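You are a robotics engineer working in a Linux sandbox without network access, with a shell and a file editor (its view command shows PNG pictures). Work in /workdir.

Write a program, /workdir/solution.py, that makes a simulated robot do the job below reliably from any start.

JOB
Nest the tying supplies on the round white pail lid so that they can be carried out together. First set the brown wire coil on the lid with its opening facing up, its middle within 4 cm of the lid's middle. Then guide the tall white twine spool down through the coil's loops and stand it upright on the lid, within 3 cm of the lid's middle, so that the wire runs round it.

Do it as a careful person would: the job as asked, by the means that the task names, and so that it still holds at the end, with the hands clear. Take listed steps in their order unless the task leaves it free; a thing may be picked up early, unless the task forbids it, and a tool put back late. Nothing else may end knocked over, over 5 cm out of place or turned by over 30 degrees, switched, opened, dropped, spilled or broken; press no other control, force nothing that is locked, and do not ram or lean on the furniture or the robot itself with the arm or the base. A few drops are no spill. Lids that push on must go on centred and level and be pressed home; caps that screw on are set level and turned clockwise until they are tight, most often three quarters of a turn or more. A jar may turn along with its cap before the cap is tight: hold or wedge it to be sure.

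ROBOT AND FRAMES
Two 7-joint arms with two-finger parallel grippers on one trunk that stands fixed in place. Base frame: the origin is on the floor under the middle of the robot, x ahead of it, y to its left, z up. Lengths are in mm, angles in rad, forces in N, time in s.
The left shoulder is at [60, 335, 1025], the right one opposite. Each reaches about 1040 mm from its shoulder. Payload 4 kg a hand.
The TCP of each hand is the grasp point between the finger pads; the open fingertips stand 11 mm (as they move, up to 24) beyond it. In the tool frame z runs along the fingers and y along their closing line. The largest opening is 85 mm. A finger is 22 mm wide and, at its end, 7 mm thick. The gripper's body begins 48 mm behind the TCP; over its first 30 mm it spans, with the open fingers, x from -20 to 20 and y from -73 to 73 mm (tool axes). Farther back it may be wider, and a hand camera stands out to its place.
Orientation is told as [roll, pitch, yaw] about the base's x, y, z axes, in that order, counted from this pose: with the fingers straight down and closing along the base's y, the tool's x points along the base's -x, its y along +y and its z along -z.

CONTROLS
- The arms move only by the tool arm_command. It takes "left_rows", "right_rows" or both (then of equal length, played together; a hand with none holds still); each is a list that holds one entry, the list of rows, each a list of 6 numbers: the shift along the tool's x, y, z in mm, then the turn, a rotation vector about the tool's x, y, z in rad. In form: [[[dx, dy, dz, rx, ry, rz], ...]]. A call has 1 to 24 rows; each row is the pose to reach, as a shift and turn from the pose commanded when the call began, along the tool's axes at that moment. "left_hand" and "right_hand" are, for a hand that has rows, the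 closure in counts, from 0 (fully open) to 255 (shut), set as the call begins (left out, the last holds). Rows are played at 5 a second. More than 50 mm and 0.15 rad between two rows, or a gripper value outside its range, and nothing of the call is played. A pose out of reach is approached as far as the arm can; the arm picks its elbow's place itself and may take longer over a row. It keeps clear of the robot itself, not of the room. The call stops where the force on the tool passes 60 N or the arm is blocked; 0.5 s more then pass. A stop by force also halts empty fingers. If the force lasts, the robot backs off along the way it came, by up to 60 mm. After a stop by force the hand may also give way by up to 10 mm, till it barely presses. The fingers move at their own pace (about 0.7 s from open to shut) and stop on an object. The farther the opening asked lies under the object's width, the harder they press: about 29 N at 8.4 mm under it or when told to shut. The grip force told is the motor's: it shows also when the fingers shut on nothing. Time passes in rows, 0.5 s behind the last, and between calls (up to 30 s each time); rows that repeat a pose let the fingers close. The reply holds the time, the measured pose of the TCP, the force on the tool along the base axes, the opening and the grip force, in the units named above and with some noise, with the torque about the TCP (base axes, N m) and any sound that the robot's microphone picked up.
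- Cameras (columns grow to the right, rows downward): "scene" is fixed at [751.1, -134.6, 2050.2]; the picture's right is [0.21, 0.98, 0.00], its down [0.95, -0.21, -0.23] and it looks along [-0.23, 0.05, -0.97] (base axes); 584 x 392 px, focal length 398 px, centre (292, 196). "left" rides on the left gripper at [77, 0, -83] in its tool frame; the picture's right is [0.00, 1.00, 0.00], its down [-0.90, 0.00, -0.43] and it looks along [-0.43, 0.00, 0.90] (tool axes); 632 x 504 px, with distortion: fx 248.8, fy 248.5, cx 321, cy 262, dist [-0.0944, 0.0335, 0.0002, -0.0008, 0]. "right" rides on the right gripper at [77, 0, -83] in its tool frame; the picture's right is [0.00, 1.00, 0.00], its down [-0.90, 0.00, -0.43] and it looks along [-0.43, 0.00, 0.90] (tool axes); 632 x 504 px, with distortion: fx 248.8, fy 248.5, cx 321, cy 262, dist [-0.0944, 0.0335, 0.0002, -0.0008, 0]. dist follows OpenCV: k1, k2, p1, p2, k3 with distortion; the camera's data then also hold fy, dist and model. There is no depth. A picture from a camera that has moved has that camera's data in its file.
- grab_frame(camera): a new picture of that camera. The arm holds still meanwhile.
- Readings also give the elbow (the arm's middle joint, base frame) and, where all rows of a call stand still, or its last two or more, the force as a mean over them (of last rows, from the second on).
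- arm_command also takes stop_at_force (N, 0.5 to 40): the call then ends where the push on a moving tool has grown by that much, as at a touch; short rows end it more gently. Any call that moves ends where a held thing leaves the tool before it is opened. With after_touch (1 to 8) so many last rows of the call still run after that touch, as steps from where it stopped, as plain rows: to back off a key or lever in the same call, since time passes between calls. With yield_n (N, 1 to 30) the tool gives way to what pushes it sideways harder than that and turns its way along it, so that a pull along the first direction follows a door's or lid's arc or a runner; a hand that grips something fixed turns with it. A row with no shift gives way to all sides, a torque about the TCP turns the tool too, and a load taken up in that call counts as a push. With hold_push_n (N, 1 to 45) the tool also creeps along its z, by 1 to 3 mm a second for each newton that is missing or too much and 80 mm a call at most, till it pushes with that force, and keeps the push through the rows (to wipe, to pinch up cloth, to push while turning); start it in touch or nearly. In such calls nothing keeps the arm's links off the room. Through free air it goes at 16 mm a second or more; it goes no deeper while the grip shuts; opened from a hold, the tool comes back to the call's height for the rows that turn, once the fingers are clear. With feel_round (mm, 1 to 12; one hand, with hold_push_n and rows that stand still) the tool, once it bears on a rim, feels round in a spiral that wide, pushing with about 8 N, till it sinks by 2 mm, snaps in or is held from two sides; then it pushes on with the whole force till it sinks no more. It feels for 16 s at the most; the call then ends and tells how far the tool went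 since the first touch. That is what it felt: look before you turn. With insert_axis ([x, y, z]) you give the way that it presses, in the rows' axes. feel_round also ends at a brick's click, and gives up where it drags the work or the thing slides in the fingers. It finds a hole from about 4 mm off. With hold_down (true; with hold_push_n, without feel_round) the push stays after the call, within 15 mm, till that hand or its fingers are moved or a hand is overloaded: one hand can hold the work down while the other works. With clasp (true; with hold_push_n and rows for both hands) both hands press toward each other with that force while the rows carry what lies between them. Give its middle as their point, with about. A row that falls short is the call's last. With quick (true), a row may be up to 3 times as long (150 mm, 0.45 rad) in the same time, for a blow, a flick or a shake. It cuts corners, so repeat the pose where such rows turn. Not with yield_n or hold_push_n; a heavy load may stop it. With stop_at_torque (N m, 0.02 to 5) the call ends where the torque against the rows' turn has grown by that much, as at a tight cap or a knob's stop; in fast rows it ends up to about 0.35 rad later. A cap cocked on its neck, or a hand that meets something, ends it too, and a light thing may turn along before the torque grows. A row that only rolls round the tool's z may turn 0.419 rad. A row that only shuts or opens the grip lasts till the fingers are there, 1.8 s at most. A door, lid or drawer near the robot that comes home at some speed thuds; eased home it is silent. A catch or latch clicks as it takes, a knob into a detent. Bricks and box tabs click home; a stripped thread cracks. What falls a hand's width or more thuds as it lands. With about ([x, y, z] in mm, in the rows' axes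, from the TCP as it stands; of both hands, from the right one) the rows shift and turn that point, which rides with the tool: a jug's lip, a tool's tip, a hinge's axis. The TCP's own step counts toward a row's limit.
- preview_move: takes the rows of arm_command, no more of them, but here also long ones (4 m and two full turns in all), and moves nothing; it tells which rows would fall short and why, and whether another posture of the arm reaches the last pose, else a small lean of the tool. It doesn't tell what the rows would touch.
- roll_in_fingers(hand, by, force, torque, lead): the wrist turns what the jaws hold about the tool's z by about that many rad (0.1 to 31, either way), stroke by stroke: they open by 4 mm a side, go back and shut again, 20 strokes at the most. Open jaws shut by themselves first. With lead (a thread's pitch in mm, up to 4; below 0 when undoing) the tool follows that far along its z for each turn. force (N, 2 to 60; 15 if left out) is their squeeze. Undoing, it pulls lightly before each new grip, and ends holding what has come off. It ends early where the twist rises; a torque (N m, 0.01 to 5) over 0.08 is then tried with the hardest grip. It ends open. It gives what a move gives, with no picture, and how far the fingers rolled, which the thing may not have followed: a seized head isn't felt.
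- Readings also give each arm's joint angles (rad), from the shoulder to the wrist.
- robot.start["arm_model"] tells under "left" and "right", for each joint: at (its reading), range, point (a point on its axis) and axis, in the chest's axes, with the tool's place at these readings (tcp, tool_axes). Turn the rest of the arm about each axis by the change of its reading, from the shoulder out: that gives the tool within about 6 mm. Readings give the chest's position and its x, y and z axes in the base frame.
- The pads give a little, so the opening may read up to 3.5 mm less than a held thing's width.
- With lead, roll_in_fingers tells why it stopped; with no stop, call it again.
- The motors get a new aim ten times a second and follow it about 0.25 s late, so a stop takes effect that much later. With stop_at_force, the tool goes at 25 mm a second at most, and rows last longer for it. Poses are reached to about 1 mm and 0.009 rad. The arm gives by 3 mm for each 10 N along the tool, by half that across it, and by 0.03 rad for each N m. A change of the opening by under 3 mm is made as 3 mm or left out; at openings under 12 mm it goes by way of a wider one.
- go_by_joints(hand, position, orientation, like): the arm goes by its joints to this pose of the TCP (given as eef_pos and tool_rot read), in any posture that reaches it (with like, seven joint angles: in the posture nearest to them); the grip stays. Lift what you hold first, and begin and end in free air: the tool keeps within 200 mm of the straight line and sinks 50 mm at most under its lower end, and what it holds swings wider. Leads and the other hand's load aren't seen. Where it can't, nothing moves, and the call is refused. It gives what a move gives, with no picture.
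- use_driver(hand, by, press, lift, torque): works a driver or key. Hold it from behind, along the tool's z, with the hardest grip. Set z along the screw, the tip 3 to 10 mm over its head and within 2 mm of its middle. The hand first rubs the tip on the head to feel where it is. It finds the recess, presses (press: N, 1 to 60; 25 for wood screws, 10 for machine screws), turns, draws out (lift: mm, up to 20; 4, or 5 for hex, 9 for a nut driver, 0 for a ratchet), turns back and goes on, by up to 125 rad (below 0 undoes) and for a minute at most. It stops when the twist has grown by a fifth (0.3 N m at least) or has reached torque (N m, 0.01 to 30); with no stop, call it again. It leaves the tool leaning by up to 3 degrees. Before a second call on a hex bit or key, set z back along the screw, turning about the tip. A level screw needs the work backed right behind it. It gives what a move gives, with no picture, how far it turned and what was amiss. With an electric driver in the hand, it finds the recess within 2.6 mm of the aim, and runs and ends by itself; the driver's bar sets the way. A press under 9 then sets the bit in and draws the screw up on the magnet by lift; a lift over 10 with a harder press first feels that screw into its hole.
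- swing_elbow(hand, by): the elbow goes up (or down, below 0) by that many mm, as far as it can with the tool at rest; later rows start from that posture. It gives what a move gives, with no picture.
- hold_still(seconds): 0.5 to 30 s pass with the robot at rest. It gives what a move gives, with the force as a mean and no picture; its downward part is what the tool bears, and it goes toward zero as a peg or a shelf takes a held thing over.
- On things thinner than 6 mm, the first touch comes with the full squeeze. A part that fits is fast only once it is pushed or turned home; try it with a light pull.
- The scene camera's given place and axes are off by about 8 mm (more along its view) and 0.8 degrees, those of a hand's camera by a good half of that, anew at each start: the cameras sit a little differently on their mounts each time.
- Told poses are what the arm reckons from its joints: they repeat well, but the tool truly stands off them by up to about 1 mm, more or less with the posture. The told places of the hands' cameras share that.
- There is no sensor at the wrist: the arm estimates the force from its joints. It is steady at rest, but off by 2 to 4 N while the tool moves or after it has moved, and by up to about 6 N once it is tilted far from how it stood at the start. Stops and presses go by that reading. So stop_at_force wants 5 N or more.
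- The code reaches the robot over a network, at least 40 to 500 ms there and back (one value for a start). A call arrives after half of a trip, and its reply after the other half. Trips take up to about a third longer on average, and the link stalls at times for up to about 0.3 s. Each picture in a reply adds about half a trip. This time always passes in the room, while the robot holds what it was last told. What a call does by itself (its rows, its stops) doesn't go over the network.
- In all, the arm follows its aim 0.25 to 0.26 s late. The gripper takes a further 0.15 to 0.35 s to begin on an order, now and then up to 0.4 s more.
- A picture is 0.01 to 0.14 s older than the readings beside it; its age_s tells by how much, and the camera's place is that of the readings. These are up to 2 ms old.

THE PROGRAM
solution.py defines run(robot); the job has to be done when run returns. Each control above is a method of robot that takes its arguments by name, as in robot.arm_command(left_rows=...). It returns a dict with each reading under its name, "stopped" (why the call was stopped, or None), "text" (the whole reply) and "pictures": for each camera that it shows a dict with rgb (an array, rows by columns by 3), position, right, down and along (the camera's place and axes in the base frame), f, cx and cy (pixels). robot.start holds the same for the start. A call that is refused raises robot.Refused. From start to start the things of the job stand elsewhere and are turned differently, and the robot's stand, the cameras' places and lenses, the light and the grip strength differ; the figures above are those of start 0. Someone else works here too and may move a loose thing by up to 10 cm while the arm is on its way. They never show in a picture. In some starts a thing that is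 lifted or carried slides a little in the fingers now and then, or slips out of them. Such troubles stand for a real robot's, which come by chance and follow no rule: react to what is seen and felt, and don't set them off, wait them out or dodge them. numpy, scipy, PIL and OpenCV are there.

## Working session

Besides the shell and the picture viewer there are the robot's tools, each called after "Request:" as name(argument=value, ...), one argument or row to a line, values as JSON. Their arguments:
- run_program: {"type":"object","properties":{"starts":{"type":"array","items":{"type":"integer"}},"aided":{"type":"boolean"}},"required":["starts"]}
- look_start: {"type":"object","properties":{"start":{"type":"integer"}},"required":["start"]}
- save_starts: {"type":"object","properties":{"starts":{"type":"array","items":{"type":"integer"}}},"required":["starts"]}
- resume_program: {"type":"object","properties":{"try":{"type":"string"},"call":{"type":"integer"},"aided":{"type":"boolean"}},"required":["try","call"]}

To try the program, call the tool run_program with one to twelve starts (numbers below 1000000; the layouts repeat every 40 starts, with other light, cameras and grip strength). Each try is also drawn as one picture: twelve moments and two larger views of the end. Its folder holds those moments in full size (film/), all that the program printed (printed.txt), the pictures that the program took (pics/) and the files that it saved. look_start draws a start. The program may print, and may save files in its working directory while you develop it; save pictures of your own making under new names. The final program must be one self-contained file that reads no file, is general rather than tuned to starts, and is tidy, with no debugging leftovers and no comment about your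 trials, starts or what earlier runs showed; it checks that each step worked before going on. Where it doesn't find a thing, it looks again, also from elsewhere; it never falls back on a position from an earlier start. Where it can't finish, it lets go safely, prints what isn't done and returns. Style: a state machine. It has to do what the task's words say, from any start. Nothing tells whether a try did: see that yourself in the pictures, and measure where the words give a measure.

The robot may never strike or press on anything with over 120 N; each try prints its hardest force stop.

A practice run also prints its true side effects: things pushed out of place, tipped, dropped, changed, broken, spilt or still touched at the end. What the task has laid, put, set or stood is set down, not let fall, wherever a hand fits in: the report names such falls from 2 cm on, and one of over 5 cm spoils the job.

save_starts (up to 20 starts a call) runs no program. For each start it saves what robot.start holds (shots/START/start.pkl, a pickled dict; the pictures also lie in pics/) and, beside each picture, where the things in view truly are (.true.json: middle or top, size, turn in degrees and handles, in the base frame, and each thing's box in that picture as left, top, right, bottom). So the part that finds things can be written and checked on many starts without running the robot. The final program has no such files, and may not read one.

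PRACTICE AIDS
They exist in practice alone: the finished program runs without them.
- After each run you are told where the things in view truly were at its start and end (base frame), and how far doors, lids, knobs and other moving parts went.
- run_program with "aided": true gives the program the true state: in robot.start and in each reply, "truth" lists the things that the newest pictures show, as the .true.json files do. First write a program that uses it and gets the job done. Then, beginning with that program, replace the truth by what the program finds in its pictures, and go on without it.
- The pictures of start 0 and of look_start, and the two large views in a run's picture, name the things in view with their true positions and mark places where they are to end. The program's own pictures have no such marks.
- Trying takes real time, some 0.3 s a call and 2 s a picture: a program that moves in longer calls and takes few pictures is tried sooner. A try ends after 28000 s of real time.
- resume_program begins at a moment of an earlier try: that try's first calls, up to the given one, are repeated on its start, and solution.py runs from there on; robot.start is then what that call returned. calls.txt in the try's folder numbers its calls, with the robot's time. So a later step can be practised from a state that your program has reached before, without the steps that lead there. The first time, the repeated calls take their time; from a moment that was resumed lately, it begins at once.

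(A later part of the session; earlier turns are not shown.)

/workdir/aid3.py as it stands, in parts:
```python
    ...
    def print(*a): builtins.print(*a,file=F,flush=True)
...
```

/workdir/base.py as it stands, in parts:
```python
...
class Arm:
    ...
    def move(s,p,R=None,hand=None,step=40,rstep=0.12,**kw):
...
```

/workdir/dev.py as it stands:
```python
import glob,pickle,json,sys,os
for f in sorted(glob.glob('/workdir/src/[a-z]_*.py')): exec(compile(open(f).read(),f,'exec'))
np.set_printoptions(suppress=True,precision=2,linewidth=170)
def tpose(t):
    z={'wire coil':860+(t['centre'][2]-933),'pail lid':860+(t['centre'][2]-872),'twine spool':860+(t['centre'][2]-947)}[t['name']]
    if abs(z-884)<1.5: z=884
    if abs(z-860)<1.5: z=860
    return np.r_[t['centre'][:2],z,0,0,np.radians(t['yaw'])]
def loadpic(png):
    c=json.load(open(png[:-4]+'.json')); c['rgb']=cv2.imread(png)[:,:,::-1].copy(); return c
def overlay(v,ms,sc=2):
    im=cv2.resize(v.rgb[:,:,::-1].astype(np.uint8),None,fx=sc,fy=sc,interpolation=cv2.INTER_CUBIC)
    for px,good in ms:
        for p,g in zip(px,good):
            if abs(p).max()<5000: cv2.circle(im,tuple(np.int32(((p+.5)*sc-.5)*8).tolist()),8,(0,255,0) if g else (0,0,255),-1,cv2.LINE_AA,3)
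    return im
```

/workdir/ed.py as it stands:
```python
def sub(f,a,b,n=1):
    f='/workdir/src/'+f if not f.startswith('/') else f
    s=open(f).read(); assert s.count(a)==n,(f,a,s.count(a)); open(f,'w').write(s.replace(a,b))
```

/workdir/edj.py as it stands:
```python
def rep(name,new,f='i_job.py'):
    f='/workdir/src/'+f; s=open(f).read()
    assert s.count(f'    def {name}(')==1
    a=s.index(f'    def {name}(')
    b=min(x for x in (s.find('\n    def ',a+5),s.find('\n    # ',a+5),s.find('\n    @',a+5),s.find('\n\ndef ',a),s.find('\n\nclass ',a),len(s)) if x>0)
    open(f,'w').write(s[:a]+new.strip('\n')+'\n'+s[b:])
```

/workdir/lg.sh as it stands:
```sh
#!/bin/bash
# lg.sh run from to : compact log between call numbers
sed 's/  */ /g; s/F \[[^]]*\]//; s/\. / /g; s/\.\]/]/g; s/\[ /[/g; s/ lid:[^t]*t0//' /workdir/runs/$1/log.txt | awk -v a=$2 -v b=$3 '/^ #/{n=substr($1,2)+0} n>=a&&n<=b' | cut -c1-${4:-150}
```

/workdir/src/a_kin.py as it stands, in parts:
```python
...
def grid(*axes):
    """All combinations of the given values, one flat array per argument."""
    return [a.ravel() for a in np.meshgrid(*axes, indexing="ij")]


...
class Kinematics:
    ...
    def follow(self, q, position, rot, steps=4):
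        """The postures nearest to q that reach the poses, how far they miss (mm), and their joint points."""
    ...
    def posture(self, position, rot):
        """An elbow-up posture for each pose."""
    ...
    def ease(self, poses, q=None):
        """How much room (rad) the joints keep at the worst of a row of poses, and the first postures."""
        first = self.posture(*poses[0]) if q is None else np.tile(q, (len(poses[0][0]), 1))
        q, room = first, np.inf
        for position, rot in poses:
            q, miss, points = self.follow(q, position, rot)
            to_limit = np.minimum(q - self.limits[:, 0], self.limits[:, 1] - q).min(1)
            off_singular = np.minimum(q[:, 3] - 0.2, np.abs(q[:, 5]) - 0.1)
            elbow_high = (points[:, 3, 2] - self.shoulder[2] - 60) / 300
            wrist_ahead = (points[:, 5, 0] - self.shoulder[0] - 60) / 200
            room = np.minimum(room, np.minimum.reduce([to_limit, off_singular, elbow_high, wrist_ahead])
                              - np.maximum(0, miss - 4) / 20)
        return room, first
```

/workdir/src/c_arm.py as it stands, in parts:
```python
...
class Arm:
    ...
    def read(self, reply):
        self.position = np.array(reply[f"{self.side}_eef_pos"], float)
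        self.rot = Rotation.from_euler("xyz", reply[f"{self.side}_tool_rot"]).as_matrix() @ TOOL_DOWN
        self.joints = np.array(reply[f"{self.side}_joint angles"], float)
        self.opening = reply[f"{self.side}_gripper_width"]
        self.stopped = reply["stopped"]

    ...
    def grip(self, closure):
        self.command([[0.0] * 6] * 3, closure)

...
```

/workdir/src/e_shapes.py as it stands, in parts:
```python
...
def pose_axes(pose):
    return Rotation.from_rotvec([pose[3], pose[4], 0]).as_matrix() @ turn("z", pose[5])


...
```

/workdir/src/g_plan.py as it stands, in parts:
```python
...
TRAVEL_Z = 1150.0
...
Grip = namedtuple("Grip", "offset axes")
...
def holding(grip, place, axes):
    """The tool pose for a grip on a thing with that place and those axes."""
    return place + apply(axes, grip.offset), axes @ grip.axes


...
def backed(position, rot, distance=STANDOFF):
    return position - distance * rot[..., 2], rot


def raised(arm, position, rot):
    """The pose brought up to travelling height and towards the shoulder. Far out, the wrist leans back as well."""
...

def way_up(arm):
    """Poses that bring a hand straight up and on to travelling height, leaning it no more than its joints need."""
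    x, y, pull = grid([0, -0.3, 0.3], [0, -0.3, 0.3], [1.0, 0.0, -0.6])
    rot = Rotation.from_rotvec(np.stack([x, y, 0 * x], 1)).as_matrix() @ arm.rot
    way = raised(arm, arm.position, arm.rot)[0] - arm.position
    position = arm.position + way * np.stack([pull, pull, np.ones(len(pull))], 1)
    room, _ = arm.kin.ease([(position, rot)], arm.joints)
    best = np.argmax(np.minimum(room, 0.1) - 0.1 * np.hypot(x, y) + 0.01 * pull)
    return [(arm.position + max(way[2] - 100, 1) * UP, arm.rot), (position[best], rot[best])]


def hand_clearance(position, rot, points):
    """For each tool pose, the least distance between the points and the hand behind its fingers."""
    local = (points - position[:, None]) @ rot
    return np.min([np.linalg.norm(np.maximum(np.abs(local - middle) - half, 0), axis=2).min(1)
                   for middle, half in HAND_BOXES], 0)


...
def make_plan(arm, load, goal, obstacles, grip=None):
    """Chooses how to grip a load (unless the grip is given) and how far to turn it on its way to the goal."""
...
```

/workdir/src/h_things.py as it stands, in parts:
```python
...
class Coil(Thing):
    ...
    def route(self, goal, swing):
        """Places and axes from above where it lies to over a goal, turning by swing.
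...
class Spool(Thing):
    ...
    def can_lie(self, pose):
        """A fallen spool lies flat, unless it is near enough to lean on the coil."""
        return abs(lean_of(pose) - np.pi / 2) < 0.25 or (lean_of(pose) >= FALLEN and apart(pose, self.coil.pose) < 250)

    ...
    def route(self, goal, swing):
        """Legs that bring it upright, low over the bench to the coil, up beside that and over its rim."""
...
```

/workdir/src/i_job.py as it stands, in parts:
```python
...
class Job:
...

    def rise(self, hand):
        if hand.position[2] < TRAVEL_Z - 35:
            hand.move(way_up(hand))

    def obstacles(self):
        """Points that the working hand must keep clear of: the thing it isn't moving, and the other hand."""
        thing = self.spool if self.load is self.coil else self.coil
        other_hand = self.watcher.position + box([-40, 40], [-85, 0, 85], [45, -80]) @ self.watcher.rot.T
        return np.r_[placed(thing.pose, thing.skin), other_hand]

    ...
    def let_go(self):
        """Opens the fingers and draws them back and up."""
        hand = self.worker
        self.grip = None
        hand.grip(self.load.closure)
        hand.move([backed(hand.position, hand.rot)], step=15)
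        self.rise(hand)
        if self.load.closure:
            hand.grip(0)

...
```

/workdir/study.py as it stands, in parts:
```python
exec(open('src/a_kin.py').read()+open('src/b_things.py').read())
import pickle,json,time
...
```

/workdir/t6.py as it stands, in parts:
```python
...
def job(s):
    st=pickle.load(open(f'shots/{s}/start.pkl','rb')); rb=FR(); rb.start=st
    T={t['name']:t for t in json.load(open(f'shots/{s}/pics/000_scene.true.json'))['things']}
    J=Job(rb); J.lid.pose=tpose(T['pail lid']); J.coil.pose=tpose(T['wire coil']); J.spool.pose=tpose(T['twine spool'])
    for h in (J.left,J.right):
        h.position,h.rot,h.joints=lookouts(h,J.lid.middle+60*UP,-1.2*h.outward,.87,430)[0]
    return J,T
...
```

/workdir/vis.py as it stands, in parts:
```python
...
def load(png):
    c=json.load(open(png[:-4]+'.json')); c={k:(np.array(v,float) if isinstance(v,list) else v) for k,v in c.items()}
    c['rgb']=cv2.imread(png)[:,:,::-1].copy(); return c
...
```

```bash
cd /workdir && cat src/h_things.py src/f_hand.py; ./lg.sh 022_start52 8 31 260
```

```text
# ---- The things

class Thing:
    """A thing of the job. Its pose is the latest that was seen, its home the place where it was first seen."""

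    def __init__(self):
        self.pose, self.home = None, None
        self.covers, self.failed_grips, self.is_set_down = [], [], False

    @property
    def middle(self):
        return self.pose[:3]

    def draw(self, view):
        pixels = view.project(placed(self.pose, self.skin))
        if np.abs(pixels).max() < 3000:
            outline = cv2.convexHull(pixels.round().astype(np.int32))
            cv2.fillConvexPoly(view.doubtful, outline, 1)
            for mask in (view.doubtful, view.other_outlines):
                cv2.polylines(mask, [outline], True, 1, 5)

    def glimpse(self, view, area):
        """Takes the likeliest place in a distant picture as the place to look at first."""
        self.pose = best_fit(view, self.match, self.guess(view, area)).pose

    def see(self, view, area, lid):
        """Searches the last place, an area of the bench, and the lid if it lies there. True if the thing was found."""
        view.doubt(self.covers)
        guesses = [self.pose, *self.guess(view, area)]
        if lid is not None and lid is not self and inside(lid.pose, area):
            guesses += self.guess_on(view, lid)
        return self.accept(self.settle(view, guesses))

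    def guess_on(self, view, lid):
        return self.guess(view, around(lid.pose, 90), LID_TOP)

    def see_again(self, view, lid):
        """Looks where the thing was, then round that place. True if it was found."""
        view.doubt(self.covers)
        found = self.settle(view, [self.pose])
        if found.agreement > 0.7 and apart(found.pose, self.pose) < 10 and self.accept(found, self.confirming_support):
            return True
        return self.see(view, around(self.pose, 140), lid)

    def settle(self, view, guesses):
        return best_fit(view, self.match, guesses)

    def accept(self, found, least_support=None):
        trusted = found.agreement > self.least_agreement and found.support >= (least_support or self.least_support)
        if trusted:
            self.pose = found.pose
            if self.home is None:
                self.home = np.r_[self.middle[:2], BENCH_Z]
        return trusted


class Lid(Thing):
    name = "lid"
    match, guess = staticmethod(match_lid), staticmethod(guess_lid)
    skin = np.r_[circle(LID_RADIUS, 0, 30), circle(LID_RADIUS, LID_HEIGHT, 30)]
    least_agreement, least_support, confirming_support = 0.6, 30, 30

    @property
    def middle(self):
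        return np.r_[self.pose[:2], LID_TOP]


class Coil(Thing):
    name = "coil"
    match, guess = staticmethod(match_coil), staticmethod(guess_coil)
    skin = coil_wire([0.0, 0.5])[0]
    least_agreement, least_support, confirming_support = 0.6, 40, 25
    closure, last_look = 100, 72.0
    gripped_width, least_width = (3.0, 14.0), 3.0
    carry_z = LID_TOP + 40
    swings = np.radians(np.arange(-180, 181, 15))
    legs = [slice(0, 7)]
    tolerance, wanted_clearance = 25.0, 50.0

    def draw(self, view):
        loops = view.project(placed(self.pose, COIL))
        if np.abs(loops).max() < 3000:
            width = int(WIRE * view.scale(self.middle) + 4)
            cv2.polylines(view.doubtful, list(loops.round().astype(np.int32)), True, 1, width)

    def glimpse(self, view, area):
        self.pose = self.guess(view, area)[0]

    def settle(self, view, guesses):
        """The best fit: level on the bench or the lid, or else leaning on the lid's edge."""
        found = best_fit(view, match_coil, guesses, LOOSE)
        if found.agreement < 0.9:
            starts = [found.pose, found.pose + [0, 0, 0, 0, 0, np.pi]]
            found = best_fit(view, match_coil, [start + jolt for start in starts for jolt in JOLTS], LOOSE)
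        for base in (BENCH_Z, LID_TOP):
            if lean_of(found.pose) < 0.06 and abs(found.pose[2] - base) < 10:
                return fit(view, match_coil, np.r_[found.pose[:2], base, 0, 0, found.pose[5]], TURNING)
        return found

    def see_held(self, view):
        """Measures the pose in the fingers, starting from the expected one."""
        view.doubt(self.covers)
        found = fit(view, match_coil, self.pose, LOOSE)
        if found.agreement < 0.9:
            starts = [self.pose, *guess_coil(view, around(self.pose, 110), self.pose[2])[:2]]
            found = best_fit(view, match_coil, [start + jolt for start in starts for jolt in JOLTS], LOOSE)
        return self.accept(found)

    def grips(self):
        """Pinches of the coil's low side that keep the hand off the wire, and their merits.

        The coil hangs level while two loops lie between the fingers, so deep pinches are best."""
        place, depth, lean, flip = grid([7, 8.5, 9.5, 10.5, 11.5, 12.5, 14], [4, 14, 24],
                                        np.radians(np.arange(-45, 46, 7.5)), [1, -1])
        offset, axes = coil_grip(place, depth, lean, flip)
        clearance = hand_clearance(offset, axes, coil_wire(np.arange(8) / 8)[0])
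        merits = -0.1 * np.abs(place - 10.5) - 0.1 * np.abs(lean) + depth / 120 + np.minimum(clearance - 6, 0) / 20
        free = clearance > 4
        return Grip(offset[free], axes[free]), merits[free]

    def route(self, goal, swing):
        """Places and axes from above where it lies to over a goal, turning by swing.

        On the way off the lid it goes high enough to clear the spool."""
        start, heading = self.pose[:2], self.pose[5]
        height = self.carry_z if goal[2] == LID_TOP else LID_TOP + SPOOL_HEIGHT + 15
        return [(np.r_[start + part * (goal[:2] - start), height], turn("z", heading + part * swing))
                for part in np.linspace(0, 1, 7)]

    def risk(self, way, obstacles):
        """Grows as the coil swings out towards the back of the bench or comes near an obstacle."""
        outlines = [place + COIL[0] @ axes.transpose(0, 2, 1) for place, axes in way]
        depths = np.array([outline[..., 0].max(1) - place[0] for outline, (place, _) in zip(outlines, way)])
        swung_out = (depths - np.linspace(depths[0], LID_RADIUS, len(way))).max(0)
        low = obstacles[obstacles[:, 2] < self.carry_z + COIL_HEIGHT, :2]
        gap = np.min([np.linalg.norm(outline[:, :, None, :2] - low, axis=3).min((1, 2), initial=100)
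                      for outline in outlines[1:]], 0)
        return (swung_out + np.maximum(depths[-1] - LID_RADIUS, 0)) / 250 + np.maximum(40 - gap, 0) / 50


class Spool(Thing):
    name = "spool"
    match = staticmethod(match_spool)
    skin = np.concatenate([circle(radius, height, 12) for radius, height in SPOOL_PROFILE])
    least_agreement, least_support, confirming_support = 0.55, 47, 34
    closure, last_look = 0, 60.0
    gripped_width, least_width = (77.5, 83.5), 62.0
    carry_z = LID_TOP + COIL_HEIGHT + 38
    swings = np.radians(np.arange(-180, 181, 15))
    legs = [slice(0, 6), slice(6, 7), slice(7, 9)]
    tolerance, wanted_clearance = 22.0, 25.0

    def __init__(self, coil):
        super().__init__()
        self.coil = coil

    @property
    def middle(self):
        return placed(self.pose, SPOOL_HEIGHT / 2 * UP)

    @staticmethod
    def guess(view, area, base=BENCH_Z):
        return guess_spool(view, area, base) + guess_fallen_spool(view, area, base)

    def guess_on(self, view, lid):
        """White on white gives no hint, so places all round the lid's middle are tried."""
        standing = [np.r_[lid.middle + offset, 0, 0, 0] for offset in box([-24, 0, 24], [-24, 0, 24], [0])]
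        leaning_out = [np.r_[lid.middle + 12 * UP, lean[:2], 0] for lean in circle(0.62, 0, 16)]
        return super().guess_on(view, lid) + standing + leaning_out

    def glimpse(self, view, area):
        self.pose = best_fit(view, match_spool, guess_spool(view, area)).pose

    def settle(self, view, guesses):
        """The best fit: standing, or else fallen over with its top at either end."""
        fits = [fit(view, match_spool, np.r_[guess[:3], 0, 0, 0]) for guess in guesses if lean_of(guess) < FALLEN]
        fallen = [guess for guess in guesses if lean_of(guess) >= FALLEN]
        fallen += [spool_pose(placed(guess, SPOOL_HEIGHT / 2 * UP), -pose_axes(guess)[:, 2])
                   for guess in fallen if lean_of(guess) > 1.2]
        for guess in fallen:
            found = fit(view, match_spool, guess, TUMBLING)
            fits.append(found._replace(agreement=0.85 * found.agreement * self.can_lie(found.pose)))
        return max(fits, key=quality)

    def can_lie(self, pose):
        """A fallen spool lies flat, unless it is near enough to lean on the coil."""
        return abs(lean_of(pose) - np.pi / 2) < 0.25 or (lean_of(pose) >= FALLEN and apart(pose, self.coil.pose) < 250)

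    def see_held(self, view):
        """The fingers centre the spool, and it stays as they took it."""
        return True

    def grips(self):
        """Slanted grips from all sides, or from above if it has fallen, and their merits.

        Each goes as far down the barrel as the palm allows, since the tapered top gives a poor hold."""
        azimuth, tilt, roll = grid(np.radians(np.arange(-180, 180, 15)), np.radians(np.arange(30, 91, 10)), [0, np.pi])
        axes = leaning(azimuth - self.pose[5], tilt) @ turn("z", roll)
        height = np.max([z - (PALM - radius * np.sin(tilt)) / np.maximum(np.cos(tilt), 0.01)
                         for radius, z in SPOOL_PROFILE], 0).clip(110)
        camera_up, rolled, fingers_up = (pose_axes(self.pose) @ axes)[:, 2].T
        free = (np.abs(rolled) < 0.35) & (camera_up > -0.7) & (fingers_up < -0.3)
        merits = -height / 100 + 0.1 * tilt - 0.3 * np.abs(rolled) + 0.3 * np.minimum(camera_up, 0) - roll / 10
        return Grip(height[free, None] * UP, axes[free]), merits[free]

    def route(self, goal, swing):
        """Legs that bring it upright, low over the bench to the coil, up beside that and over its rim."""
        start, lean = self.middle[:2], lean_of(self.pose)
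        low = max(BENCH_Z + 28, self.pose[2] - SPOOL_RADIUS * np.sin(lean))
        share = np.clip((apart(start, self.coil.pose) - 225) / (apart(start, goal) + 1), 0, 1)
        near = start + share * (goal[:2] - start)
        righting = [(np.r_[start + left * (self.pose[:2] - start), low + SPOOL_RADIUS * np.sin(left * lean)], left)
                    for left in np.linspace(1, 0, 4)]
        high = self.carry_z if min(apart(start, self.coil.pose), apart(goal, self.coil.pose)) < 200 else low
        places = [np.r_[(start + near) / 2, low], np.r_[near, low], np.r_[near, high],
                  np.r_[(near + goal[:2]) / 2, high], np.r_[goal[:2], high]]
        parts = [0, 0.25, 0.5, 0.75, 0.9, 1, 1, 1, 1] if lean >= FALLEN else [0, 0, 0, 0, 0.25, 0.5, 0.7, 0.85, 1]
        return [(place, turn("z", part * swing) @ pose_axes(self.pose * [0, 0, 0, left, left, 1]))
                for (place, left), part in zip(righting + [(place, 0) for place in places], parts)]

    def risk(self, way, obstacles):
        return 0


# ---- The hands' cameras

CAMERA_AT = np.array([77.0, 0.0, -83.0])
CAMERA_AXES = np.array([[0.0, 1.0, 0.0], [-0.9026, 0.0, -0.4305], [-0.4305, 0.0, 0.9026]])
MOUNT_SPREAD = np.array([5, 5, 8, 0.007, 0.007, 0.007])
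# Straight pieces of the open gripper's outline as its camera sees it: both ends in tool axes, for the +y half.
GRIPPER_OUTLINE = np.array([
    [-7.0, 40.9, -29.5, -7.9, 41.4, 1.6], [-2.6, 40.7, 4.0, 7.4, 41.2, 5.1],
    [9.8, 54.0, -10.8, 9.8, 54.1, -27.3], [14.5, 51.7, -33.5, 14.7, 53.4, -35.7],
    [8.9, 60.3, -35.1, 10.7, 63.7, -38.3], [14.5, 66.1, -38.7, 14.5, 68.7, -39.5],
    [14.6, 69.9, -40.5, 14.9, 71.1, -45.1], [14.7, 70.9, -47.3, 14.9, 69.6, -56.3],
    [-5.5, 29.7, -51.3, -3.2, 41.0, -37.9], [9.6, 17.1, -53.6, 10.0, 20.0, -55.3],
    [9.7, 20.9, -55.9, 9.7, 23.2, -58.3], [11.7, 8.5, -51.8, 12.5, 14.1, -52.2],
    [12.3, 2.2, -53.5, 12.4, 6.3, -52.5]]).reshape(-1, 2, 3)
MIRROR = np.array([1, -1, 1])


def tool_to_camera(points, mount):
    return (points - CAMERA_AT) @ CAMERA_AXES.T @ Rotation.from_rotvec(mount[3:]).as_matrix().T + mount[:3]


def find_mount(view, expected):
    """Fits how a hand's camera sits to the outline of the open gripper in its picture."""
    brightness = view.rgb[..., :2].mean(2)
    first, last = GRIPPER_OUTLINE[:, 0], GRIPPER_OUTLINE[:, 1]
    half = np.concatenate([first + part * (last - first) for part in np.linspace(0, 1, 4)])
    directions = np.tile(unit(last - first), (4, 1))
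    points, directions = np.r_[half, half * MIRROR], np.r_[directions, -directions * MIRROR]

    def outline(mount):
        pixels = view.lens_project(tool_to_camera(points, mount))
        return pixels, across(view.lens_project(tool_to_camera(points + directions, mount)) - pixels)

    def rise(pixels, normals):
        return sample(brightness, pixels + normals) - sample(brightness, pixels - normals)

    def refined(mount):
        for reach in (8, 6, 4, 3, 2, 2):
            pixels, normals = outline(mount)
            found, good, seen = best_offsets(view, pixels, normals, np.full(len(pixels), reach), rise, 8)

            def residuals(values):
                return ((outline(values)[0] - found) * normals).sum(1)[good]

            mount = solve(residuals, mount, expected, MOUNT_SPREAD, max(0.6, reach / 4))
        support = (np.abs(residuals(mount)) < 0.8).sum()
        return Fit(mount, support / (seen.sum() + 10), support)

    sideways, forward = np.arange(-17.5, 17.6, 1.25), np.arange(-30.6, 30.7, 1.8)
    shifts = box(sideways, sideways, forward).reshape(len(sideways), len(sideways), -1, 3) + expected[:3]
    pixels = view.lens_project(tool_to_camera(points[::3], np.zeros(6)) + shifts[..., None, :])
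    normals = 4 * outline(np.zeros(6))[1][::3]
    inner, outer = sample(brightness, pixels - normals), sample(brightness, pixels + normals)
    score = ((np.clip((outer - inner) / (outer + inner + 20), 0, 0.3) - 0.12) * (inner > 0) * (outer > 0)).sum(-1)
    return max((refined(np.r_[shifts[peak], 0, 0, 0]) for peak in peaks(score, 4, 5)), key=lambda f: f.agreement)


def hide_gripper(view, mount, opening):
    """Marks the part of a hand's picture that its own gripper fills."""
    pad, ahead = opening / 2, 13 * (1 - (min(opening, 85) / 85) ** 2)
    finger = box([-11, 11], [pad - 1, pad + 13], [-38 + ahead, 9 + ahead])
    links = np.r_[box([-8, 16], [pad, pad + 30], [-34 + ahead]), box([-8, 16], [20, 74], [-60, -80])]
    for part in (finger, finger * MIRROR, links, links * MIRROR, box([-13, 13], [-26, 26], [-51, -75])):
        pixels = view.lens_project(tool_to_camera(part, mount))
        hull = cv2.convexHull(np.clip(pixels, -3000, 3000).astype(np.int32))
        cv2.fillConvexPoly(view.usable, hull, 0)
        cv2.polylines(view.usable, [hull], True, 0, 10)


def hide_arm(view, arm):
    """Marks the part of a picture that an arm covers."""
    tcp, _, joints, _ = arm.kin.forward(arm.joints[None])
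    chain = np.r_[joints[0, [0, 1, 3, 5]], tcp - 40 * arm.rot[:, 2]]
    balls = np.concatenate([np.linspace(a, b, 14) for a, b in zip(chain, chain[1:])])
    for pixel, scale in zip(view.project(balls), view.scale(balls)):
        if np.abs(pixel).max() < 2000:
            cv2.circle(view.usable, (int(pixel[0]), int(pixel[1])), int(min(55 * scale, 300)), 0, -1)


class Hand(Arm):
    """An arm with its camera."""

    def __init__(self, robot, side):
        super().__init__(robot, side)
        self.outward = 1 if side == "left" else -1
        picture = robot.start["pictures"][side]
        told_at = self.rot.T @ (np.array(picture["position"]) - self.position)
        self.told_mount = np.r_[CAMERA_AXES @ (CAMERA_AT - told_at), 0, 0, 0]
        self.mount, self.mount_agreement = self.told_mount, 0.45
        self.view_of(picture)

    def view_of(self, picture):
        if self.opening > 84 and self.mount_agreement < 0.65:
            found = find_mount(View(picture), self.told_mount)
            if found.agreement > self.mount_agreement:
                self.mount, self.mount_agreement = found.pose, found.agreement
        view = View(picture, self.mount - self.told_mount)
        hide_gripper(view, self.mount, self.opening)
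        return view

    def look(self):
        return self.view_of(self.robot.grab_frame(camera=self.side)["pictures"][self.side])
 #8 go_by right t36 [426.5 -385.3 1150.1] w 85.1  
 #9 arm_c right t38 [485.8 -404.7 1023.9] w 85.1  
 #10 look right
 see coil (505,-467,860 l0 h-177) a0.95 s81 
 #11 arm_c right t40 [491.5 -397.5 978 ] w 85.1  
 #12 look right
 see coil (505,-467,860 l0 h-177) a0.98 s53 
 #13 arm_c right t42 [491.3 -397.5 978.6] w 52.5  
 #14 arm_c right t46 [501.2 -385.8 906.4] w 52.5  
PICK_UP coil right
 #15 arm_c right t48 [501.3 -385.5 906.9] w 4.8  
 #16 arm_c right t50 [500.7 -385.7 971 ] w 4.8  
CARRY coil right
 #17 look left
 see lid (472,193,860 l0 h0) a0.98 s88 
 plan (array([0.7, -81.3, 47.1]), array([-0.1, -0.2, -1 ]), 60, array([-0.3, 0.3, -0.1, 1.7, -0.2, 1 , 0.4]))
 #18 arm_c right t56 [413.3 111.5 965.9] w 4.8  
 #19 arm_c right t58 [398.7 229.9 970.8] w 4.8  
ALIGN coil right
 #20 look left
 see lid (472,194,860 l0 h0) a0.95 s60 
 see coil (468,188,922 l8 h-118) a0.92 s79 
 #21 arm_c right t63 [406.3 242.5 971.8] w 4.8  
 #22 look left
 see lid (472,194,860 l0 h0) a0.88 s46 
 see coil (473,194,923 l0 h-118) a0.90 s63 
SET_DOWN coil right
 #23 arm_c right t65 [406.1 241.4 958.9] w 4.8  
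 #24 arm_c right t68 [406.2 241.6 931.3] w 4.8  stopped in row 10 (right hand): the force on the tool changed by as much as 
 #25 arm_c right t70 [405.7 241.9 931.2] w 52.5  
 #26 arm_c right t72 [415.8 236.6 1008.4] w 52.5  ['right hand out of reach, approached as far as the arm can: row 7 (row 7: joint 4 at its end (1 is at the shoul']
 #27 arm_c right t73 [415.8 235.9 1010 ] w 52.5  ['right hand out of reach, approached as far as the arm can: row 1 (row 1: joint 4 at its end (1 is at the shoul']
 #28 arm_c right t75 [415.7 236 1009.9] w 85.1  
CHECK coil right
 #29 arm_c right t76 [415.8 235.2 1013.3] w 85.1  ['right hand out of reach, approached as far as the arm can: row 1 (row 1: joint 4 at its end (1 is at the shoul']
 #30 go_by right t82 [362.8 -86.6 1125.3] w 85.1  
 #31 look left
 see lid (472,194,860 l0 h-0) a0.98 s65 
 see coil (472,194,884 l0 h-118) a0.97 s152 
FIND_LOAD spool right
```

```bash
cd /workdir && ls runs | tail -25; ls runs/022_start52; cat t16.py t6.py; cat devlog.py | head -80; grep -n "out of reach" runs/022_start52/printed.txt | cut -c1-600
```

```text
019_start21
019_start5
019_start7
020_start22
020_start28
021_start40
021_start41
021_start42
021_start43
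021_start45
021_start46
021_start47
021_start48
021_start49
021_start84
022_start50
022_start51
022_start52
022_start54
022_start55
022_start56
022_start57
022_start58
022_start59
022_start93
calls.txt
film
film.png
log.txt
pics
printed.txt
solution.py
tr.pkl
exec(open('t6.py').read().split("if __name__")[0])
J,T=job(12); k=J.right.kin; print(k.limits.T,k.shoulder,k.wrist_length)
def rooms(arm,load,goal,p):
    g=Grip(p.grip.offset[None],p.grip.axes[None]); way=load.route(goal,np.array([p.swing])); taken=holding(g,load.pose[:3],pose_axes(load.pose)); sd=holding(g,goal,way[-1][1])
    path=[raised(arm,*backed(*taken)),backed(*taken),taken,*(holding(g,*s) for s in way),sd,backed(*sd)]
    q=p.joints[None]; e=[]
    for pose in path: q,m,pts=arm.kin.follow(q,*pose,8); e.append(q[0,3])
    return arm.kin.ease(path)[0][0],min(e),int(np.argmin(e)),len(e)
for s in range(30):
    J,T=job(s); p=make_plan(J.right,J.coil,J.goal,J.obstacles()); a=rooms(J.right,J.coil,J.goal,p)
    J.coil.pose=np.r_[J.lid.middle,0,0,J.coil.pose[5]+p.swing]; J.load,J.worker=J.spool,J.left; q=make_plan(J.left,J.spool,J.goal,J.obstacles()); b=rooms(J.left,J.spool,J.goal,q)
    if min(a[0],b[0])<.33 or min(a[1],b[1])<.7: print(s,'coil room %.2f elbow %.2f at %d/%d'%a,'z',p.grip.axes[:,2],round(np.degrees(p.swing)),'| spool room %.2f elbow %.2f at %d/%d'%b)
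exec(open('dev.py').read())
class FR: pass
def job(s):
    st=pickle.load(open(f'shots/{s}/start.pkl','rb')); rb=FR(); rb.start=st
    T={t['name']:t for t in json.load(open(f'shots/{s}/pics/000_scene.true.json'))['things']}
    J=Job(rb); J.lid.pose=tpose(T['pail lid']); J.coil.pose=tpose(T['wire coil']); J.spool.pose=tpose(T['twine spool'])
    for h in (J.left,J.right):
        h.position,h.rot,h.joints=lookouts(h,J.lid.middle+60*UP,-1.2*h.outward,.87,430)[0]
    return J,T
if __name__=='__main__':
  for s in range(30):
    J,T=job(s); print(s,'coil',J.coil.pose[:2],round(np.degrees(J.coil.pose[5])),'lid',J.lid.pose[:2],'spool',J.spool.pose[:2],J.right.kin.shoulder.round())
  J,T=job(0); arm=J.right; load=J.coil; load.pose=np.r_[761,-361,860,0,0,np.radians(67)]
  side, depth, lean, flip = grid(np.arange(7, 14), [4, 14, 24], np.radians(np.arange(-60, 61, 15)), [1, -1])
  offset, axes = coil_grip(side, depth, lean, flip); cl=hand_clearance(offset, axes, coil_wire(np.arange(8) / 8)[0])
  taken=holding(Grip(offset,axes),load.pose[:3],pose_axes(load.pose))
  r1=arm.kin.ease([taken])[0]; r2=arm.kin.ease([backed(*taken),taken])[0]; r3=arm.kin.ease([raised(arm,*backed(*taken)),backed(*taken),taken])[0]
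  for i in np.argsort(-r3+100*(cl<3))[:16]: print(side[i],depth[i],round(np.degrees(lean[i])),flip[i],cl[i].round(),r1[i].round(2),r2[i].round(2),r3[i].round(2))


# ---- development logging (not part of the final program)
np.set_printoptions(suppress=True, precision=1, linewidth=200)
_LOG = {}


def _log(*a):
    print(*a, file=_LOG["f"], flush=True)


def _ps(p):
    return "None" if p is None else f"({p[0]:.0f},{p[1]:.0f},{p[2]:.0f} l{np.degrees(lean_of(p)):.0f} h{np.degrees(wrap(p[5])):.0f})"


class _Proxy:
    def __init__(self, robot):
        self._r, self.start, self.Refused, self.n = robot, robot.start, robot.Refused, 0

    def __getattr__(self, name):
        def call(**kw):
            self.n += 1
            try:
                r = getattr(self._r, name)(**kw)
            except self.Refused as e:
                _log(f"    #{self.n} {name} REFUSED", str(e)[:200])
                raise
            side = kw.get("hand") or kw.get("camera") or ("left" if "left_rows" in kw else "right")
            if name == "grab_frame":
                _LOG["pic"] = r["pictures"][side]
                _LOG["truth"] = {t["name"].split()[-1]: t for t in r.get("truth") or [] if t["name"] in ("wire coil", "pail lid", "twine spool")}
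                _log(f"    #{self.n} look {side}", *[f"{k}:{np.array(t['centre'])} y{t['yaw']:.0f} t{t['tilt']}" for k, t in _LOG["truth"].items()])
            else:
                extra = [l[:110] for l in r["text"].split("\n") if not l.startswith(("left_", "right_", "chest", "t:", "stopped")) and "joints allow" not in l]
                _log(f"    #{self.n} {name[:5]} {side} t{r['t']:.0f}", np.array(r[side + "_eef_pos"]), "w", r[side + "_gripper_width"], "F", np.array(r[side + "_ft_force"]),
                     (r["stopped"] or "")[:75], extra or "")
            return r
        return call


def _patch():
    import pickle
    shots = []
    for n in [n for n in vars(Job) if n in _STATES]:
        def w(f):
            def g(self):
                _log(f.__name__.upper(), self.load.name, self.worker.side)
                return f(self)
            g.__name__ = f.__name__
            return g
        setattr(Job, n, w(getattr(Job, n)))
    acc = Thing.accept

    def accept(self, found, *a):
        ok = acc(self, found, *a)
        _log(f"      see {self.name} {_ps(found.pose)} a{found.agreement:.2f} s{found.support}", "" if ok else "NO")
        return ok
    Thing.accept = accept
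    lk = Job.look

    def look(self, hand):
        v = lk(self, hand)
        o = self.other(hand)
        shots.append(dict(n=self.robot.n, cam=hand.side, pic=_LOG["pic"], mount=hand.mount - hand.told_mount, truth=_LOG["truth"], opening=hand.opening,
                          usable=v.usable > .5, tool=(hand.position, hand.rot), other=(o.position, o.rot, o.opening), poses={t.name: t.pose for t in (self.lid, self.coil, self.spool)}))
        pickle.dump(shots, open("tr.pkl", "wb"))
        return v
    Job.look = look
    mp = make_plan

    def plan(arm, load, *a):
        p = mp(arm, load, *a)
        _log("      plan", None if p is None else (p.grip.offset, p.grip.axes[:, 2], round(np.degrees(p.swing)), p.joints))
        return p
    globals()["make_plan"] = plan


_STATES = "survey find_lid find_spool find_load choose_grip approach back_off pick_up carry align set_down recover check give_up".split()
```

```bash
cd /workdir && ./lg.sh 022_start52 1 8 300; sed -n 20,32p runs/022_start52/calls.txt | cut -c1-400
```

```text
 #1 go_by left t5 [362.6 462.9 1125.8] w 85.1  
 #2 look left
 see lid (472,194,860 l0 h0) a0.99 s89 
FIND_SPOOL coil right
 #3 go_by left t13 [312.8 370.9 1140.6] w 85.1  
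 #4 look left
 see spool (470,405,860 l0 h-0) a0.97 s87 
FIND_LOAD coil right
 #5 go_by right t22 [328.8 -420.6 1125.3] w 85.1  
 #6 look right
 see coil (505,-466,860 l0 h-177) a1.00 s109 
CHOOSE_GRIP coil right
 #7 go_by left t30 [363 474.6 1125.5] w 85.1  
 plan (array([0.7, -81.3, 47.1]), array([-0.1, -0.2, -1 ]), 60, array([-0.4, 0.1, -0.1, 1.5, -0.2, 1.5, 0.3]))
APPROACH coil right
 #8 go_by right t36 [426.5 -385.3 1150.1] w 85.1  
20 58.7 s grab_frame
21 62.9 s arm_command
22 63.2 s grab_frame
23 64.9 s arm_command
24 67.8 s arm_command
25 69.8 s arm_command
26 72.0 s arm_command
27 73.0 s arm_command
28 75.0 s arm_command
29 76.0 s arm_command
30 82.2 s go_by_joints
31 82.5 s grab_frame
32 90.1 s go_by_joints
```

```bash
cd /workdir && cat > t17.py <<'E'
exec(open('t6.py').read().split("if __name__")[0])
np.set_printoptions(precision=2,suppress=True)
J,T=job(12); k=J.right.kin; print(k.limits.T,k.shoulder,k.wrist_length, J.lid.pose)
tr=pickle.load(open('runs/022_start52/tr.pkl','rb'))
for s in tr:
    if s['n'] in (22,): print(s['other'][0],s['other'][1]); pos,rot=s['other'][:2]
p=np.array([405.7,241.9,931.2])
for d in (0,40,78,120):
    P=(p-d*rot[:,2])[None]; q=k.posture(P,rot[None]); print(d,P,q,k.follow(q,P,rot[None])[1],k.ease([(P,rot[None])])[0])
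print(k.points,k.tcp)
E
python3 t17.py; grep -n "#26\|#25" runs/022_start52/log.txt; cat runs/022_start52/printed.txt | head
```

```text
[[-3.05 -2.2  -3.05  0.03 -3.05 -2.04 -3.05]
 [ 3.05  2.2   3.05  2.53  3.05  2.04  3.05]] [  59.9 -330.1 1024.8] 309.50105007899407 [472.   193.   860.     0.     0.     0.98]
[406.3 242.5 971.8] [[ 0.48  0.87 -0.13]
 [ 0.88 -0.48  0.06]
 [-0.01 -0.15 -0.99]]
0 [[405.7 241.9 931.2]] [[ 0.95  1.03 -0.02  0.56 -0.13  1.58  0.11]] [0.] [0.36]
40 [[411.01 239.4  970.77]] [[ 0.95  1.05 -0.02  0.39 -0.13  1.73  0.1 ]] [0.] [0.19]
78 [[ 416.06  237.03 1008.36]] [[ 0.94  1.17 -0.02  0.   -0.14  2.    0.06]] [0.79] [-0.2]
120 [[ 421.64  234.41 1049.9 ]] [[ 0.93  0.97 -0.01  0.34 -0.14  1.84  0.1 ]] [24.9] [-0.91]
[[  59.9 -330.1  896.4]
 [  59.5 -335.5 1024.8]
 [ 118.6 -346.1 1226.5]
 [ 174.5 -345.3 1429.4]
 [ 342.9 -222.2 1431.6]
 [ 430.2 -162.2 1432. ]
 [ 429.7 -162.4 1264.6]] [ 429.5 -162.6 1122.5]
47:    #25 arm_c right t70 [405.7 241.9 931.2] w 52.5 F [ 0.5  0.2 -0.9]  
48:    #26 arm_c right t72 [ 415.8  236.6 1008.4] w 52.5 F [ 0.8  1.1 -0.5]  ['right hand out of reach, approached as far as the arm can: row 7 (row 7: joint 4 at its end (1 is at the shoul']
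Done: the coil lies on the lid and the spool stands inside it.
```

```bash
cd /workdir && cp -r src src_v3 && cat ed.py edj.py build.sh && cat > t18.py <<'E'
exec(open('t6.py').read().split("if __name__")[0])
np.set_printoptions(precision=2,suppress=True)
def rooms(arm,load,goal,p):
    g=Grip(p.grip.offset[None],p.grip.axes[None]); way=load.route(goal,np.array([p.swing])); taken=holding(g,load.pose[:3],pose_axes(load.pose)); sd=holding(g,goal,way[-1][1])
    path=[raised(arm,*backed(*taken)),backed(*taken),taken,*(holding(g,*s) for s in way),sd,backed(*sd)]
    q=p.joints[None]; e=[]
    for pose in path: q,m,pts=arm.kin.follow(q,*pose,8); e.append(q[0,3])
    return arm.kin.ease(path)[0][0],min(e),int(np.argmin(e))
for s in range(30):
    J,T=job(s); p=make_plan(J.right,J.coil,J.goal,J.obstacles()); a=rooms(J.right,J.coil,J.goal,p)
    J.coil.pose=np.r_[J.lid.middle,0,0,J.coil.pose[5]+p.swing]; J.load,J.worker=J.spool,J.left; q=make_plan(J.left,J.spool,J.goal,J.obstacles()); b=rooms(J.left,J.spool,J.goal,q)
    print(s,'r%.2f e%.2f@%d'%a,p.grip.offset.round(),p.grip.axes[:,2],round(np.degrees(p.swing)),'| r%.2f e%.2f@%d'%b,q.grip.offset[2].round(),round(np.degrees(q.swing)))
E
python3 t18.py > /tmp/p_old.txt; cat /tmp/p_old.txt
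```

```text
def sub(f,a,b,n=1):
    f='/workdir/src/'+f if not f.startswith('/') else f
    s=open(f).read(); assert s.count(a)==n,(f,a,s.count(a)); open(f,'w').write(s.replace(a,b))
def rep(name,new,f='i_job.py'):
    f='/workdir/src/'+f; s=open(f).read()
    assert s.count(f'    def {name}(')==1
    a=s.index(f'    def {name}(')
    b=min(x for x in (s.find('\n    def ',a+5),s.find('\n    # ',a+5),s.find('\n    @',a+5),s.find('\n\ndef ',a),s.find('\n\nclass ',a),len(s)) if x>0)
    open(f,'w').write(s[:a]+new.strip('\n')+'\n'+s[b:])
#!/bin/bash
cd /workdir
cat src/[a-z]_*.py > solution.py
[ "$1" = dev ] && cat devlog.py >> solution.py
python3 -c "import ast;ast.parse(open('solution.py').read())" && wc solution.py
0 r0.33 e0.53@3 [-59. -71.  60.] [ 0.24 -0.23 -0.94] 0 | r0.55 e0.79@11 132.0 0
1 r0.44 e0.64@9 [ -1. -81.  47.] [ 0.26 -0.15 -0.95] 105 | r0.51 e1.05@9 132.0 0
2 r0.34 e0.94@0 [-57. -73.  50.] [-0.38 -0.05 -0.92] 0 | r0.40 e1.40@11 127.0 -60
3 r0.37 e0.57@11 [104. -50.  57.] [ 0.47  0.13 -0.87] 0 | r0.43 e1.14@11 127.0 -30
4 r0.36 e1.20@11 [  1. -81.  47.] [-0.13 -0.15 -0.98] 30 | r0.43 e1.50@1 127.0 -15
5 r0.54 e1.33@11 [ -0. -81.  47.] [-0.   -0.15 -0.99] -15 | r0.29 e1.25@11 127.0 -60
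6 r0.37 e1.40@11 [  1. -81.  47.] [-0.13 -0.15 -0.98] 30 | r0.42 e1.46@11 132.0 0
7 r0.53 e1.31@0 [ -0. -81.  47.] [-0.   -0.15 -0.99] 60 | r0.38 e1.32@11 132.0 0
8 r0.45 e0.65@11 [ -1. -81.  47.] [ 0.13 -0.15 -0.98] 0 | r0.35 e1.16@9 132.0 0
9 r0.30 e0.98@11 [ -1. -81.  47.] [ 0.13 -0.15 -0.98] 0 | r0.37 e1.20@11 131.0 -30
10 r0.52 e1.20@11 [ -0. -81.  47.] [-0.   -0.15 -0.99] 0 | r0.37 e1.53@9 127.0 -60
11 r0.37 e1.11@11 [ -1. -81.  47.] [ 0.13 -0.15 -0.98] -45 | r0.41 e1.08@11 132.0 0
12 r0.49 e0.70@11 [  1. -81.  47.] [-0.13 -0.15 -0.98] 60 | r0.33 e1.47@9 127.0 -30
13 r0.35 e0.81@11 [  1. -81.  47.] [-0.13 -0.15 -0.98] 0 | r0.35 e1.57@11 131.0 -30
14 r0.31 e0.98@11 [ -0. -81.  47.] [-0.   -0.15 -0.99] -15 | r0.46 e1.33@11 133.0 -15
15 r0.18 e0.47@11 [  1. -81.  47.] [-0.13 -0.15 -0.98] -15 | r0.46 e1.29@9 132.0 0
16 r0.36 e1.38@11 [  1. -81.  47.] [-0.13 -0.15 -0.98] 0 | r0.40 e1.51@11 132.0 -15
17 r0.34 e1.32@11 [ -1. -81.  47.] [ 0.13 -0.15 -0.98] 0 | r0.49 e1.26@11 132.0 0
18 r0.36 e1.33@11 [ -0. -81.  47.] [-0.   -0.15 -0.99] -15 | r0.36 e1.19@11 132.0 0
19 r0.40 e1.15@11 [ -0. -81.  47.] [-0.   -0.15 -0.99] -75 | r0.35 e0.68@11 127.0 -45
20 r0.29 e0.58@11 [-59. -73.  50.] [-0.01 -0.16 -0.99] -45 | r0.56 e0.99@11 132.0 0
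21 r0.50 e0.71@0 [ -1. -81.  47.] [ 0.26 -0.15 -0.95] 30 | r0.59 e0.79@11 132.0 0
22 r0.36 e1.42@0 [  1. -81.  47.] [-0.26 -0.15 -0.95] 15 | r0.35 e0.92@11 131.0 -30
23 r0.38 e1.15@11 [ -0. -81.  47.] [-0.   -0.15 -0.99] 45 | r0.36 e1.44@1 127.0 0
24 r0.30 e1.11@11 [  1. -81.  47.] [-0.13 -0.15 -0.98] 0 | r0.37 e1.24@0 132.0 0
25 r0.28 e0.98@11 [ -0. -81.  47.] [-0.   -0.15 -0.99] -15 | r0.39 e1.59@9 127.0 0
26 r0.49 e0.96@11 [ -0. -81.  47.] [-0.   -0.15 -0.99] 15 | r0.40 e1.37@11 132.0 0
27 r0.38 e1.37@11 [ -1. -81.  47.] [ 0.13 -0.15 -0.98] 0 | r0.35 e1.21@11 132.0 0
28 r0.57 e1.25@11 [ -0. -81.  47.] [-0.   -0.15 -0.99] 0 | r0.45 e0.73@11 127.0 -75
29 r0.56 e1.03@11 [ -0. -81.  47.] [-0.   -0.15 -0.99] 0 | r0.35 e1.53@11 132.0 15
```

```bash
cd /workdir && cat > /tmp/e.py <<'E'
exec(open('ed.py').read()); exec(open('edj.py').read())
s=open('src/g_plan.py').read()
a=s.index('def way_up(arm):'); b=s.index('def hand_clearance')
s=s[:a]+'''def eased(arm, *positions):
    """The pose at the first of the positions that is in reach, with the tool leant no more than the joints need."""
    leans = [0, -0.15, 0.15, -0.3, 0.3]
    x, y, index = grid(leans, leans, np.arange(len(positions)))
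    position = np.array(positions)[index]
    rot = arm.rot @ Rotation.from_rotvec(np.stack([x, y, 0 * x], 1)).as_matrix()
    room, _ = arm.kin.ease([(position, rot)], arm.joints)
    best = np.argmax(np.minimum(room, 0.08) - 0.1 * np.hypot(1.5 * x, y) - 0.01 * index)
    return position[best], rot[best]


'''+s[b:]
open('src/g_plan.py','w').write(s)
rep('rise','''
    def rise(self, hand):
        """Brings a hand straight up from between the things, then to travelling height, if it can nearer the trunk."""
        if hand.position[2] < TRAVEL_Z - 110:
            hand.move([eased(hand, np.r_[hand.position[:2], TRAVEL_Z - 100])])
        if hand.position[2] < TRAVEL_Z - 35:
            way = raised(hand, hand.position, hand.rot)[0] - hand.position
            hand.move([eased(hand, *(hand.position + way * [pull, pull, 1] for pull in (1, 0, -0.6)))])
''')
sub('i_job.py','hand.move([backed(hand.position, hand.rot)], step=15)','hand.move([eased(hand, backed(hand.position, hand.rot)[0])], step=15)')
sub('a_kin.py','np.minimum(q[:, 3] - 0.2, np.abs(q[:, 5]) - 0.1)','np.minimum(0.6 * (q[:, 3] - 0.2), np.abs(q[:, 5]) - 0.1)')
sub('h_things.py','''            fits.append(found._replace(agreement=0.85 * found.agreement * self.can_lie(found.pose)))''',
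'''            is_credible = found.agreement > 0.8 and self.can_lie(found.pose)
            fits.append(found._replace(agreement=0.85 * found.agreement * is_credible))''')
E
python3 /tmp/e.py && ./build.sh dev && cat dev.py | head -20 && python3 t18.py > /tmp/p_new.txt; diff <(sed 's/r[0-9.]* //g' /tmp/p_old.txt) <(sed 's/r[0-9.]* //g' /tmp/p_new.txt); grep -h "see spool" runs/01[5-9]*/log.txt runs/020*/log.txt | grep -v " l0 " | awk '{print $4,$6,$7,$8}' | sort | uniq | tr '\n' ';'
```

```text
 1454  8145 68116 solution.py
import glob,pickle,json,sys,os
for f in sorted(glob.glob('/workdir/src/[a-z]_*.py')): exec(compile(open(f).read(),f,'exec'))
np.set_printoptions(suppress=True,precision=2,linewidth=170)
def tpose(t):
    z={'wire coil':860+(t['centre'][2]-933),'pail lid':860+(t['centre'][2]-872),'twine spool':860+(t['centre'][2]-947)}[t['name']]
    if abs(z-884)<1.5: z=884
    if abs(z-860)<1.5: z=860
    return np.r_[t['centre'][:2],z,0,0,np.radians(t['yaw'])]
def loadpic(png):
    c=json.load(open(png[:-4]+'.json')); c['rgb']=cv2.imread(png)[:,:,::-1].copy(); return c
def overlay(v,ms,sc=2):
    im=cv2.resize(v.rgb[:,:,::-1].astype(np.uint8),None,fx=sc,fy=sc,interpolation=cv2.INTER_CUBIC)
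    for px,good in ms:
        for p,g in zip(px,good):
            if abs(p).max()<5000: cv2.circle(im,tuple(np.int32(((p+.5)*sc-.5)*8).tolist()),8,(0,255,0) if g else (0,0,255),-1,cv2.LINE_AA,3)
    return im
2c2
< 1 e0.64@9 [ -1. -81.  47.] [ 0.26 -0.15 -0.95] 105 | e1.05@9 132.0 0
---
> 1 e0.78@9 [ -1. -81.  47.] [ 0.26 -0.15 -0.95] 90 | e0.91@9 132.0 0
4c4
< 3 e0.57@11 [104. -50.  57.] [ 0.47  0.13 -0.87] 0 | e1.14@11 127.0 -30
---
> 3 e0.76@9 [-133.    5.   75.] [-0.22  0.44 -0.87] -15 | e1.56@11 113.0 -60
9c9
< 8 e0.65@11 [ -1. -81.  47.] [ 0.13 -0.15 -0.98] 0 | e1.16@9 132.0 0
---
> 8 e1.01@11 [ -1. -81.  47.] [ 0.26 -0.15 -0.95] 0 | e1.16@9 132.0 0
13c13
< 12 e0.70@11 [  1. -81.  47.] [-0.13 -0.15 -0.98] 60 | e1.47@9 127.0 -30
---
> 12 e1.05@11 [  1. -81.  47.] [-0.26 -0.15 -0.95] 60 | e1.47@9 127.0 -30
16c16
< 15 e0.47@11 [  1. -81.  47.] [-0.13 -0.15 -0.98] -15 | e1.29@9 132.0 0
---
> 15 e0.53@11 [  1. -81.  47.] [-0.13 -0.15 -0.98] -30 | e1.38@9 131.0 -15
20,21c20,21
< 19 e1.15@11 [ -0. -81.  47.] [-0.   -0.15 -0.99] -75 | e0.68@11 127.0 -45
< 20 e0.58@11 [-59. -73.  50.] [-0.01 -0.16 -0.99] -45 | e0.99@11 132.0 0
---
> 19 e1.15@11 [ -0. -81.  47.] [-0.   -0.15 -0.99] -75 | e0.82@11 132.0 -15
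> 20 e0.54@11 [ -1. -81.  47.] [ 0.13 -0.15 -0.98] -45 | e0.99@11 132.0 0
l100 a0.37 s39 NO;l100 a0.64 s24 NO;l101 a0.33 s35 NO;l103 a0.79 s41 NO;l140 a0.33 s35 NO;l26 a0.64 s68 ;l27 a0.80 s47 ;l27 a0.84 s89 ;l28 a0.77 s36 NO;l29 a0.80 s58 ;l29 a0.85 s51 ;l30 a0.31 s33 NO;l30 a0.85 s55 ;l31 a0.80 s58 ;l31 a0.85 s35 NO;l31 a0.85 s60 ;l33 a0.85 s70 ;l35 a0.26 s28 NO;l35 a0.31 s20 NO;l36 a0.80 s61 ;l38 a0.37 s39 NO;l38 a0.85 s64 ;l39 a0.85 s70 ;l39 a0.85 s74 ;l40 a0.81 s65 ;l43 a0.29 s29 NO;l56 a0.81 s38 NO;l63 a0.34 s36 NO;l73 a0.85 s49 ;l80 a0.64 s43 NO;l81 a0.85 s53 ;l82 a0.85 s14 NO;l84 a0.36 s38 NO;l84 a0.41 s43 NO;l85 a0.85 s56 ;l86 a0.80 s85 ;l86 a0.82 s87 ;l86 a0.85 s44 NO;l86 a0.85 s53 ;l86 a0.85 s66 ;l87 a0.75 s79 ;l87 a0.80 s85 ;l87 a0.85 s46 NO;l87 a0.85 s84 ;l88 a0.85 s21 NO;l88 a0.85 s53 ;l89 a0.83 s88 ;l89 a0.85 s78 ;l89 a0.85 s90 ;l90 a0.81 s83 ;l90 a0.82 s83 ;l90 a0.85 s90 ;l91 a0.84 s67 ;l91 a0.85 s90 ;l94 a0.43 s46 NO;l96 a0.50 s10 NO;l97 a0.40 s42 NO;l98 a0.75 s23 NO;l99 a0.41 s43 NO;
```

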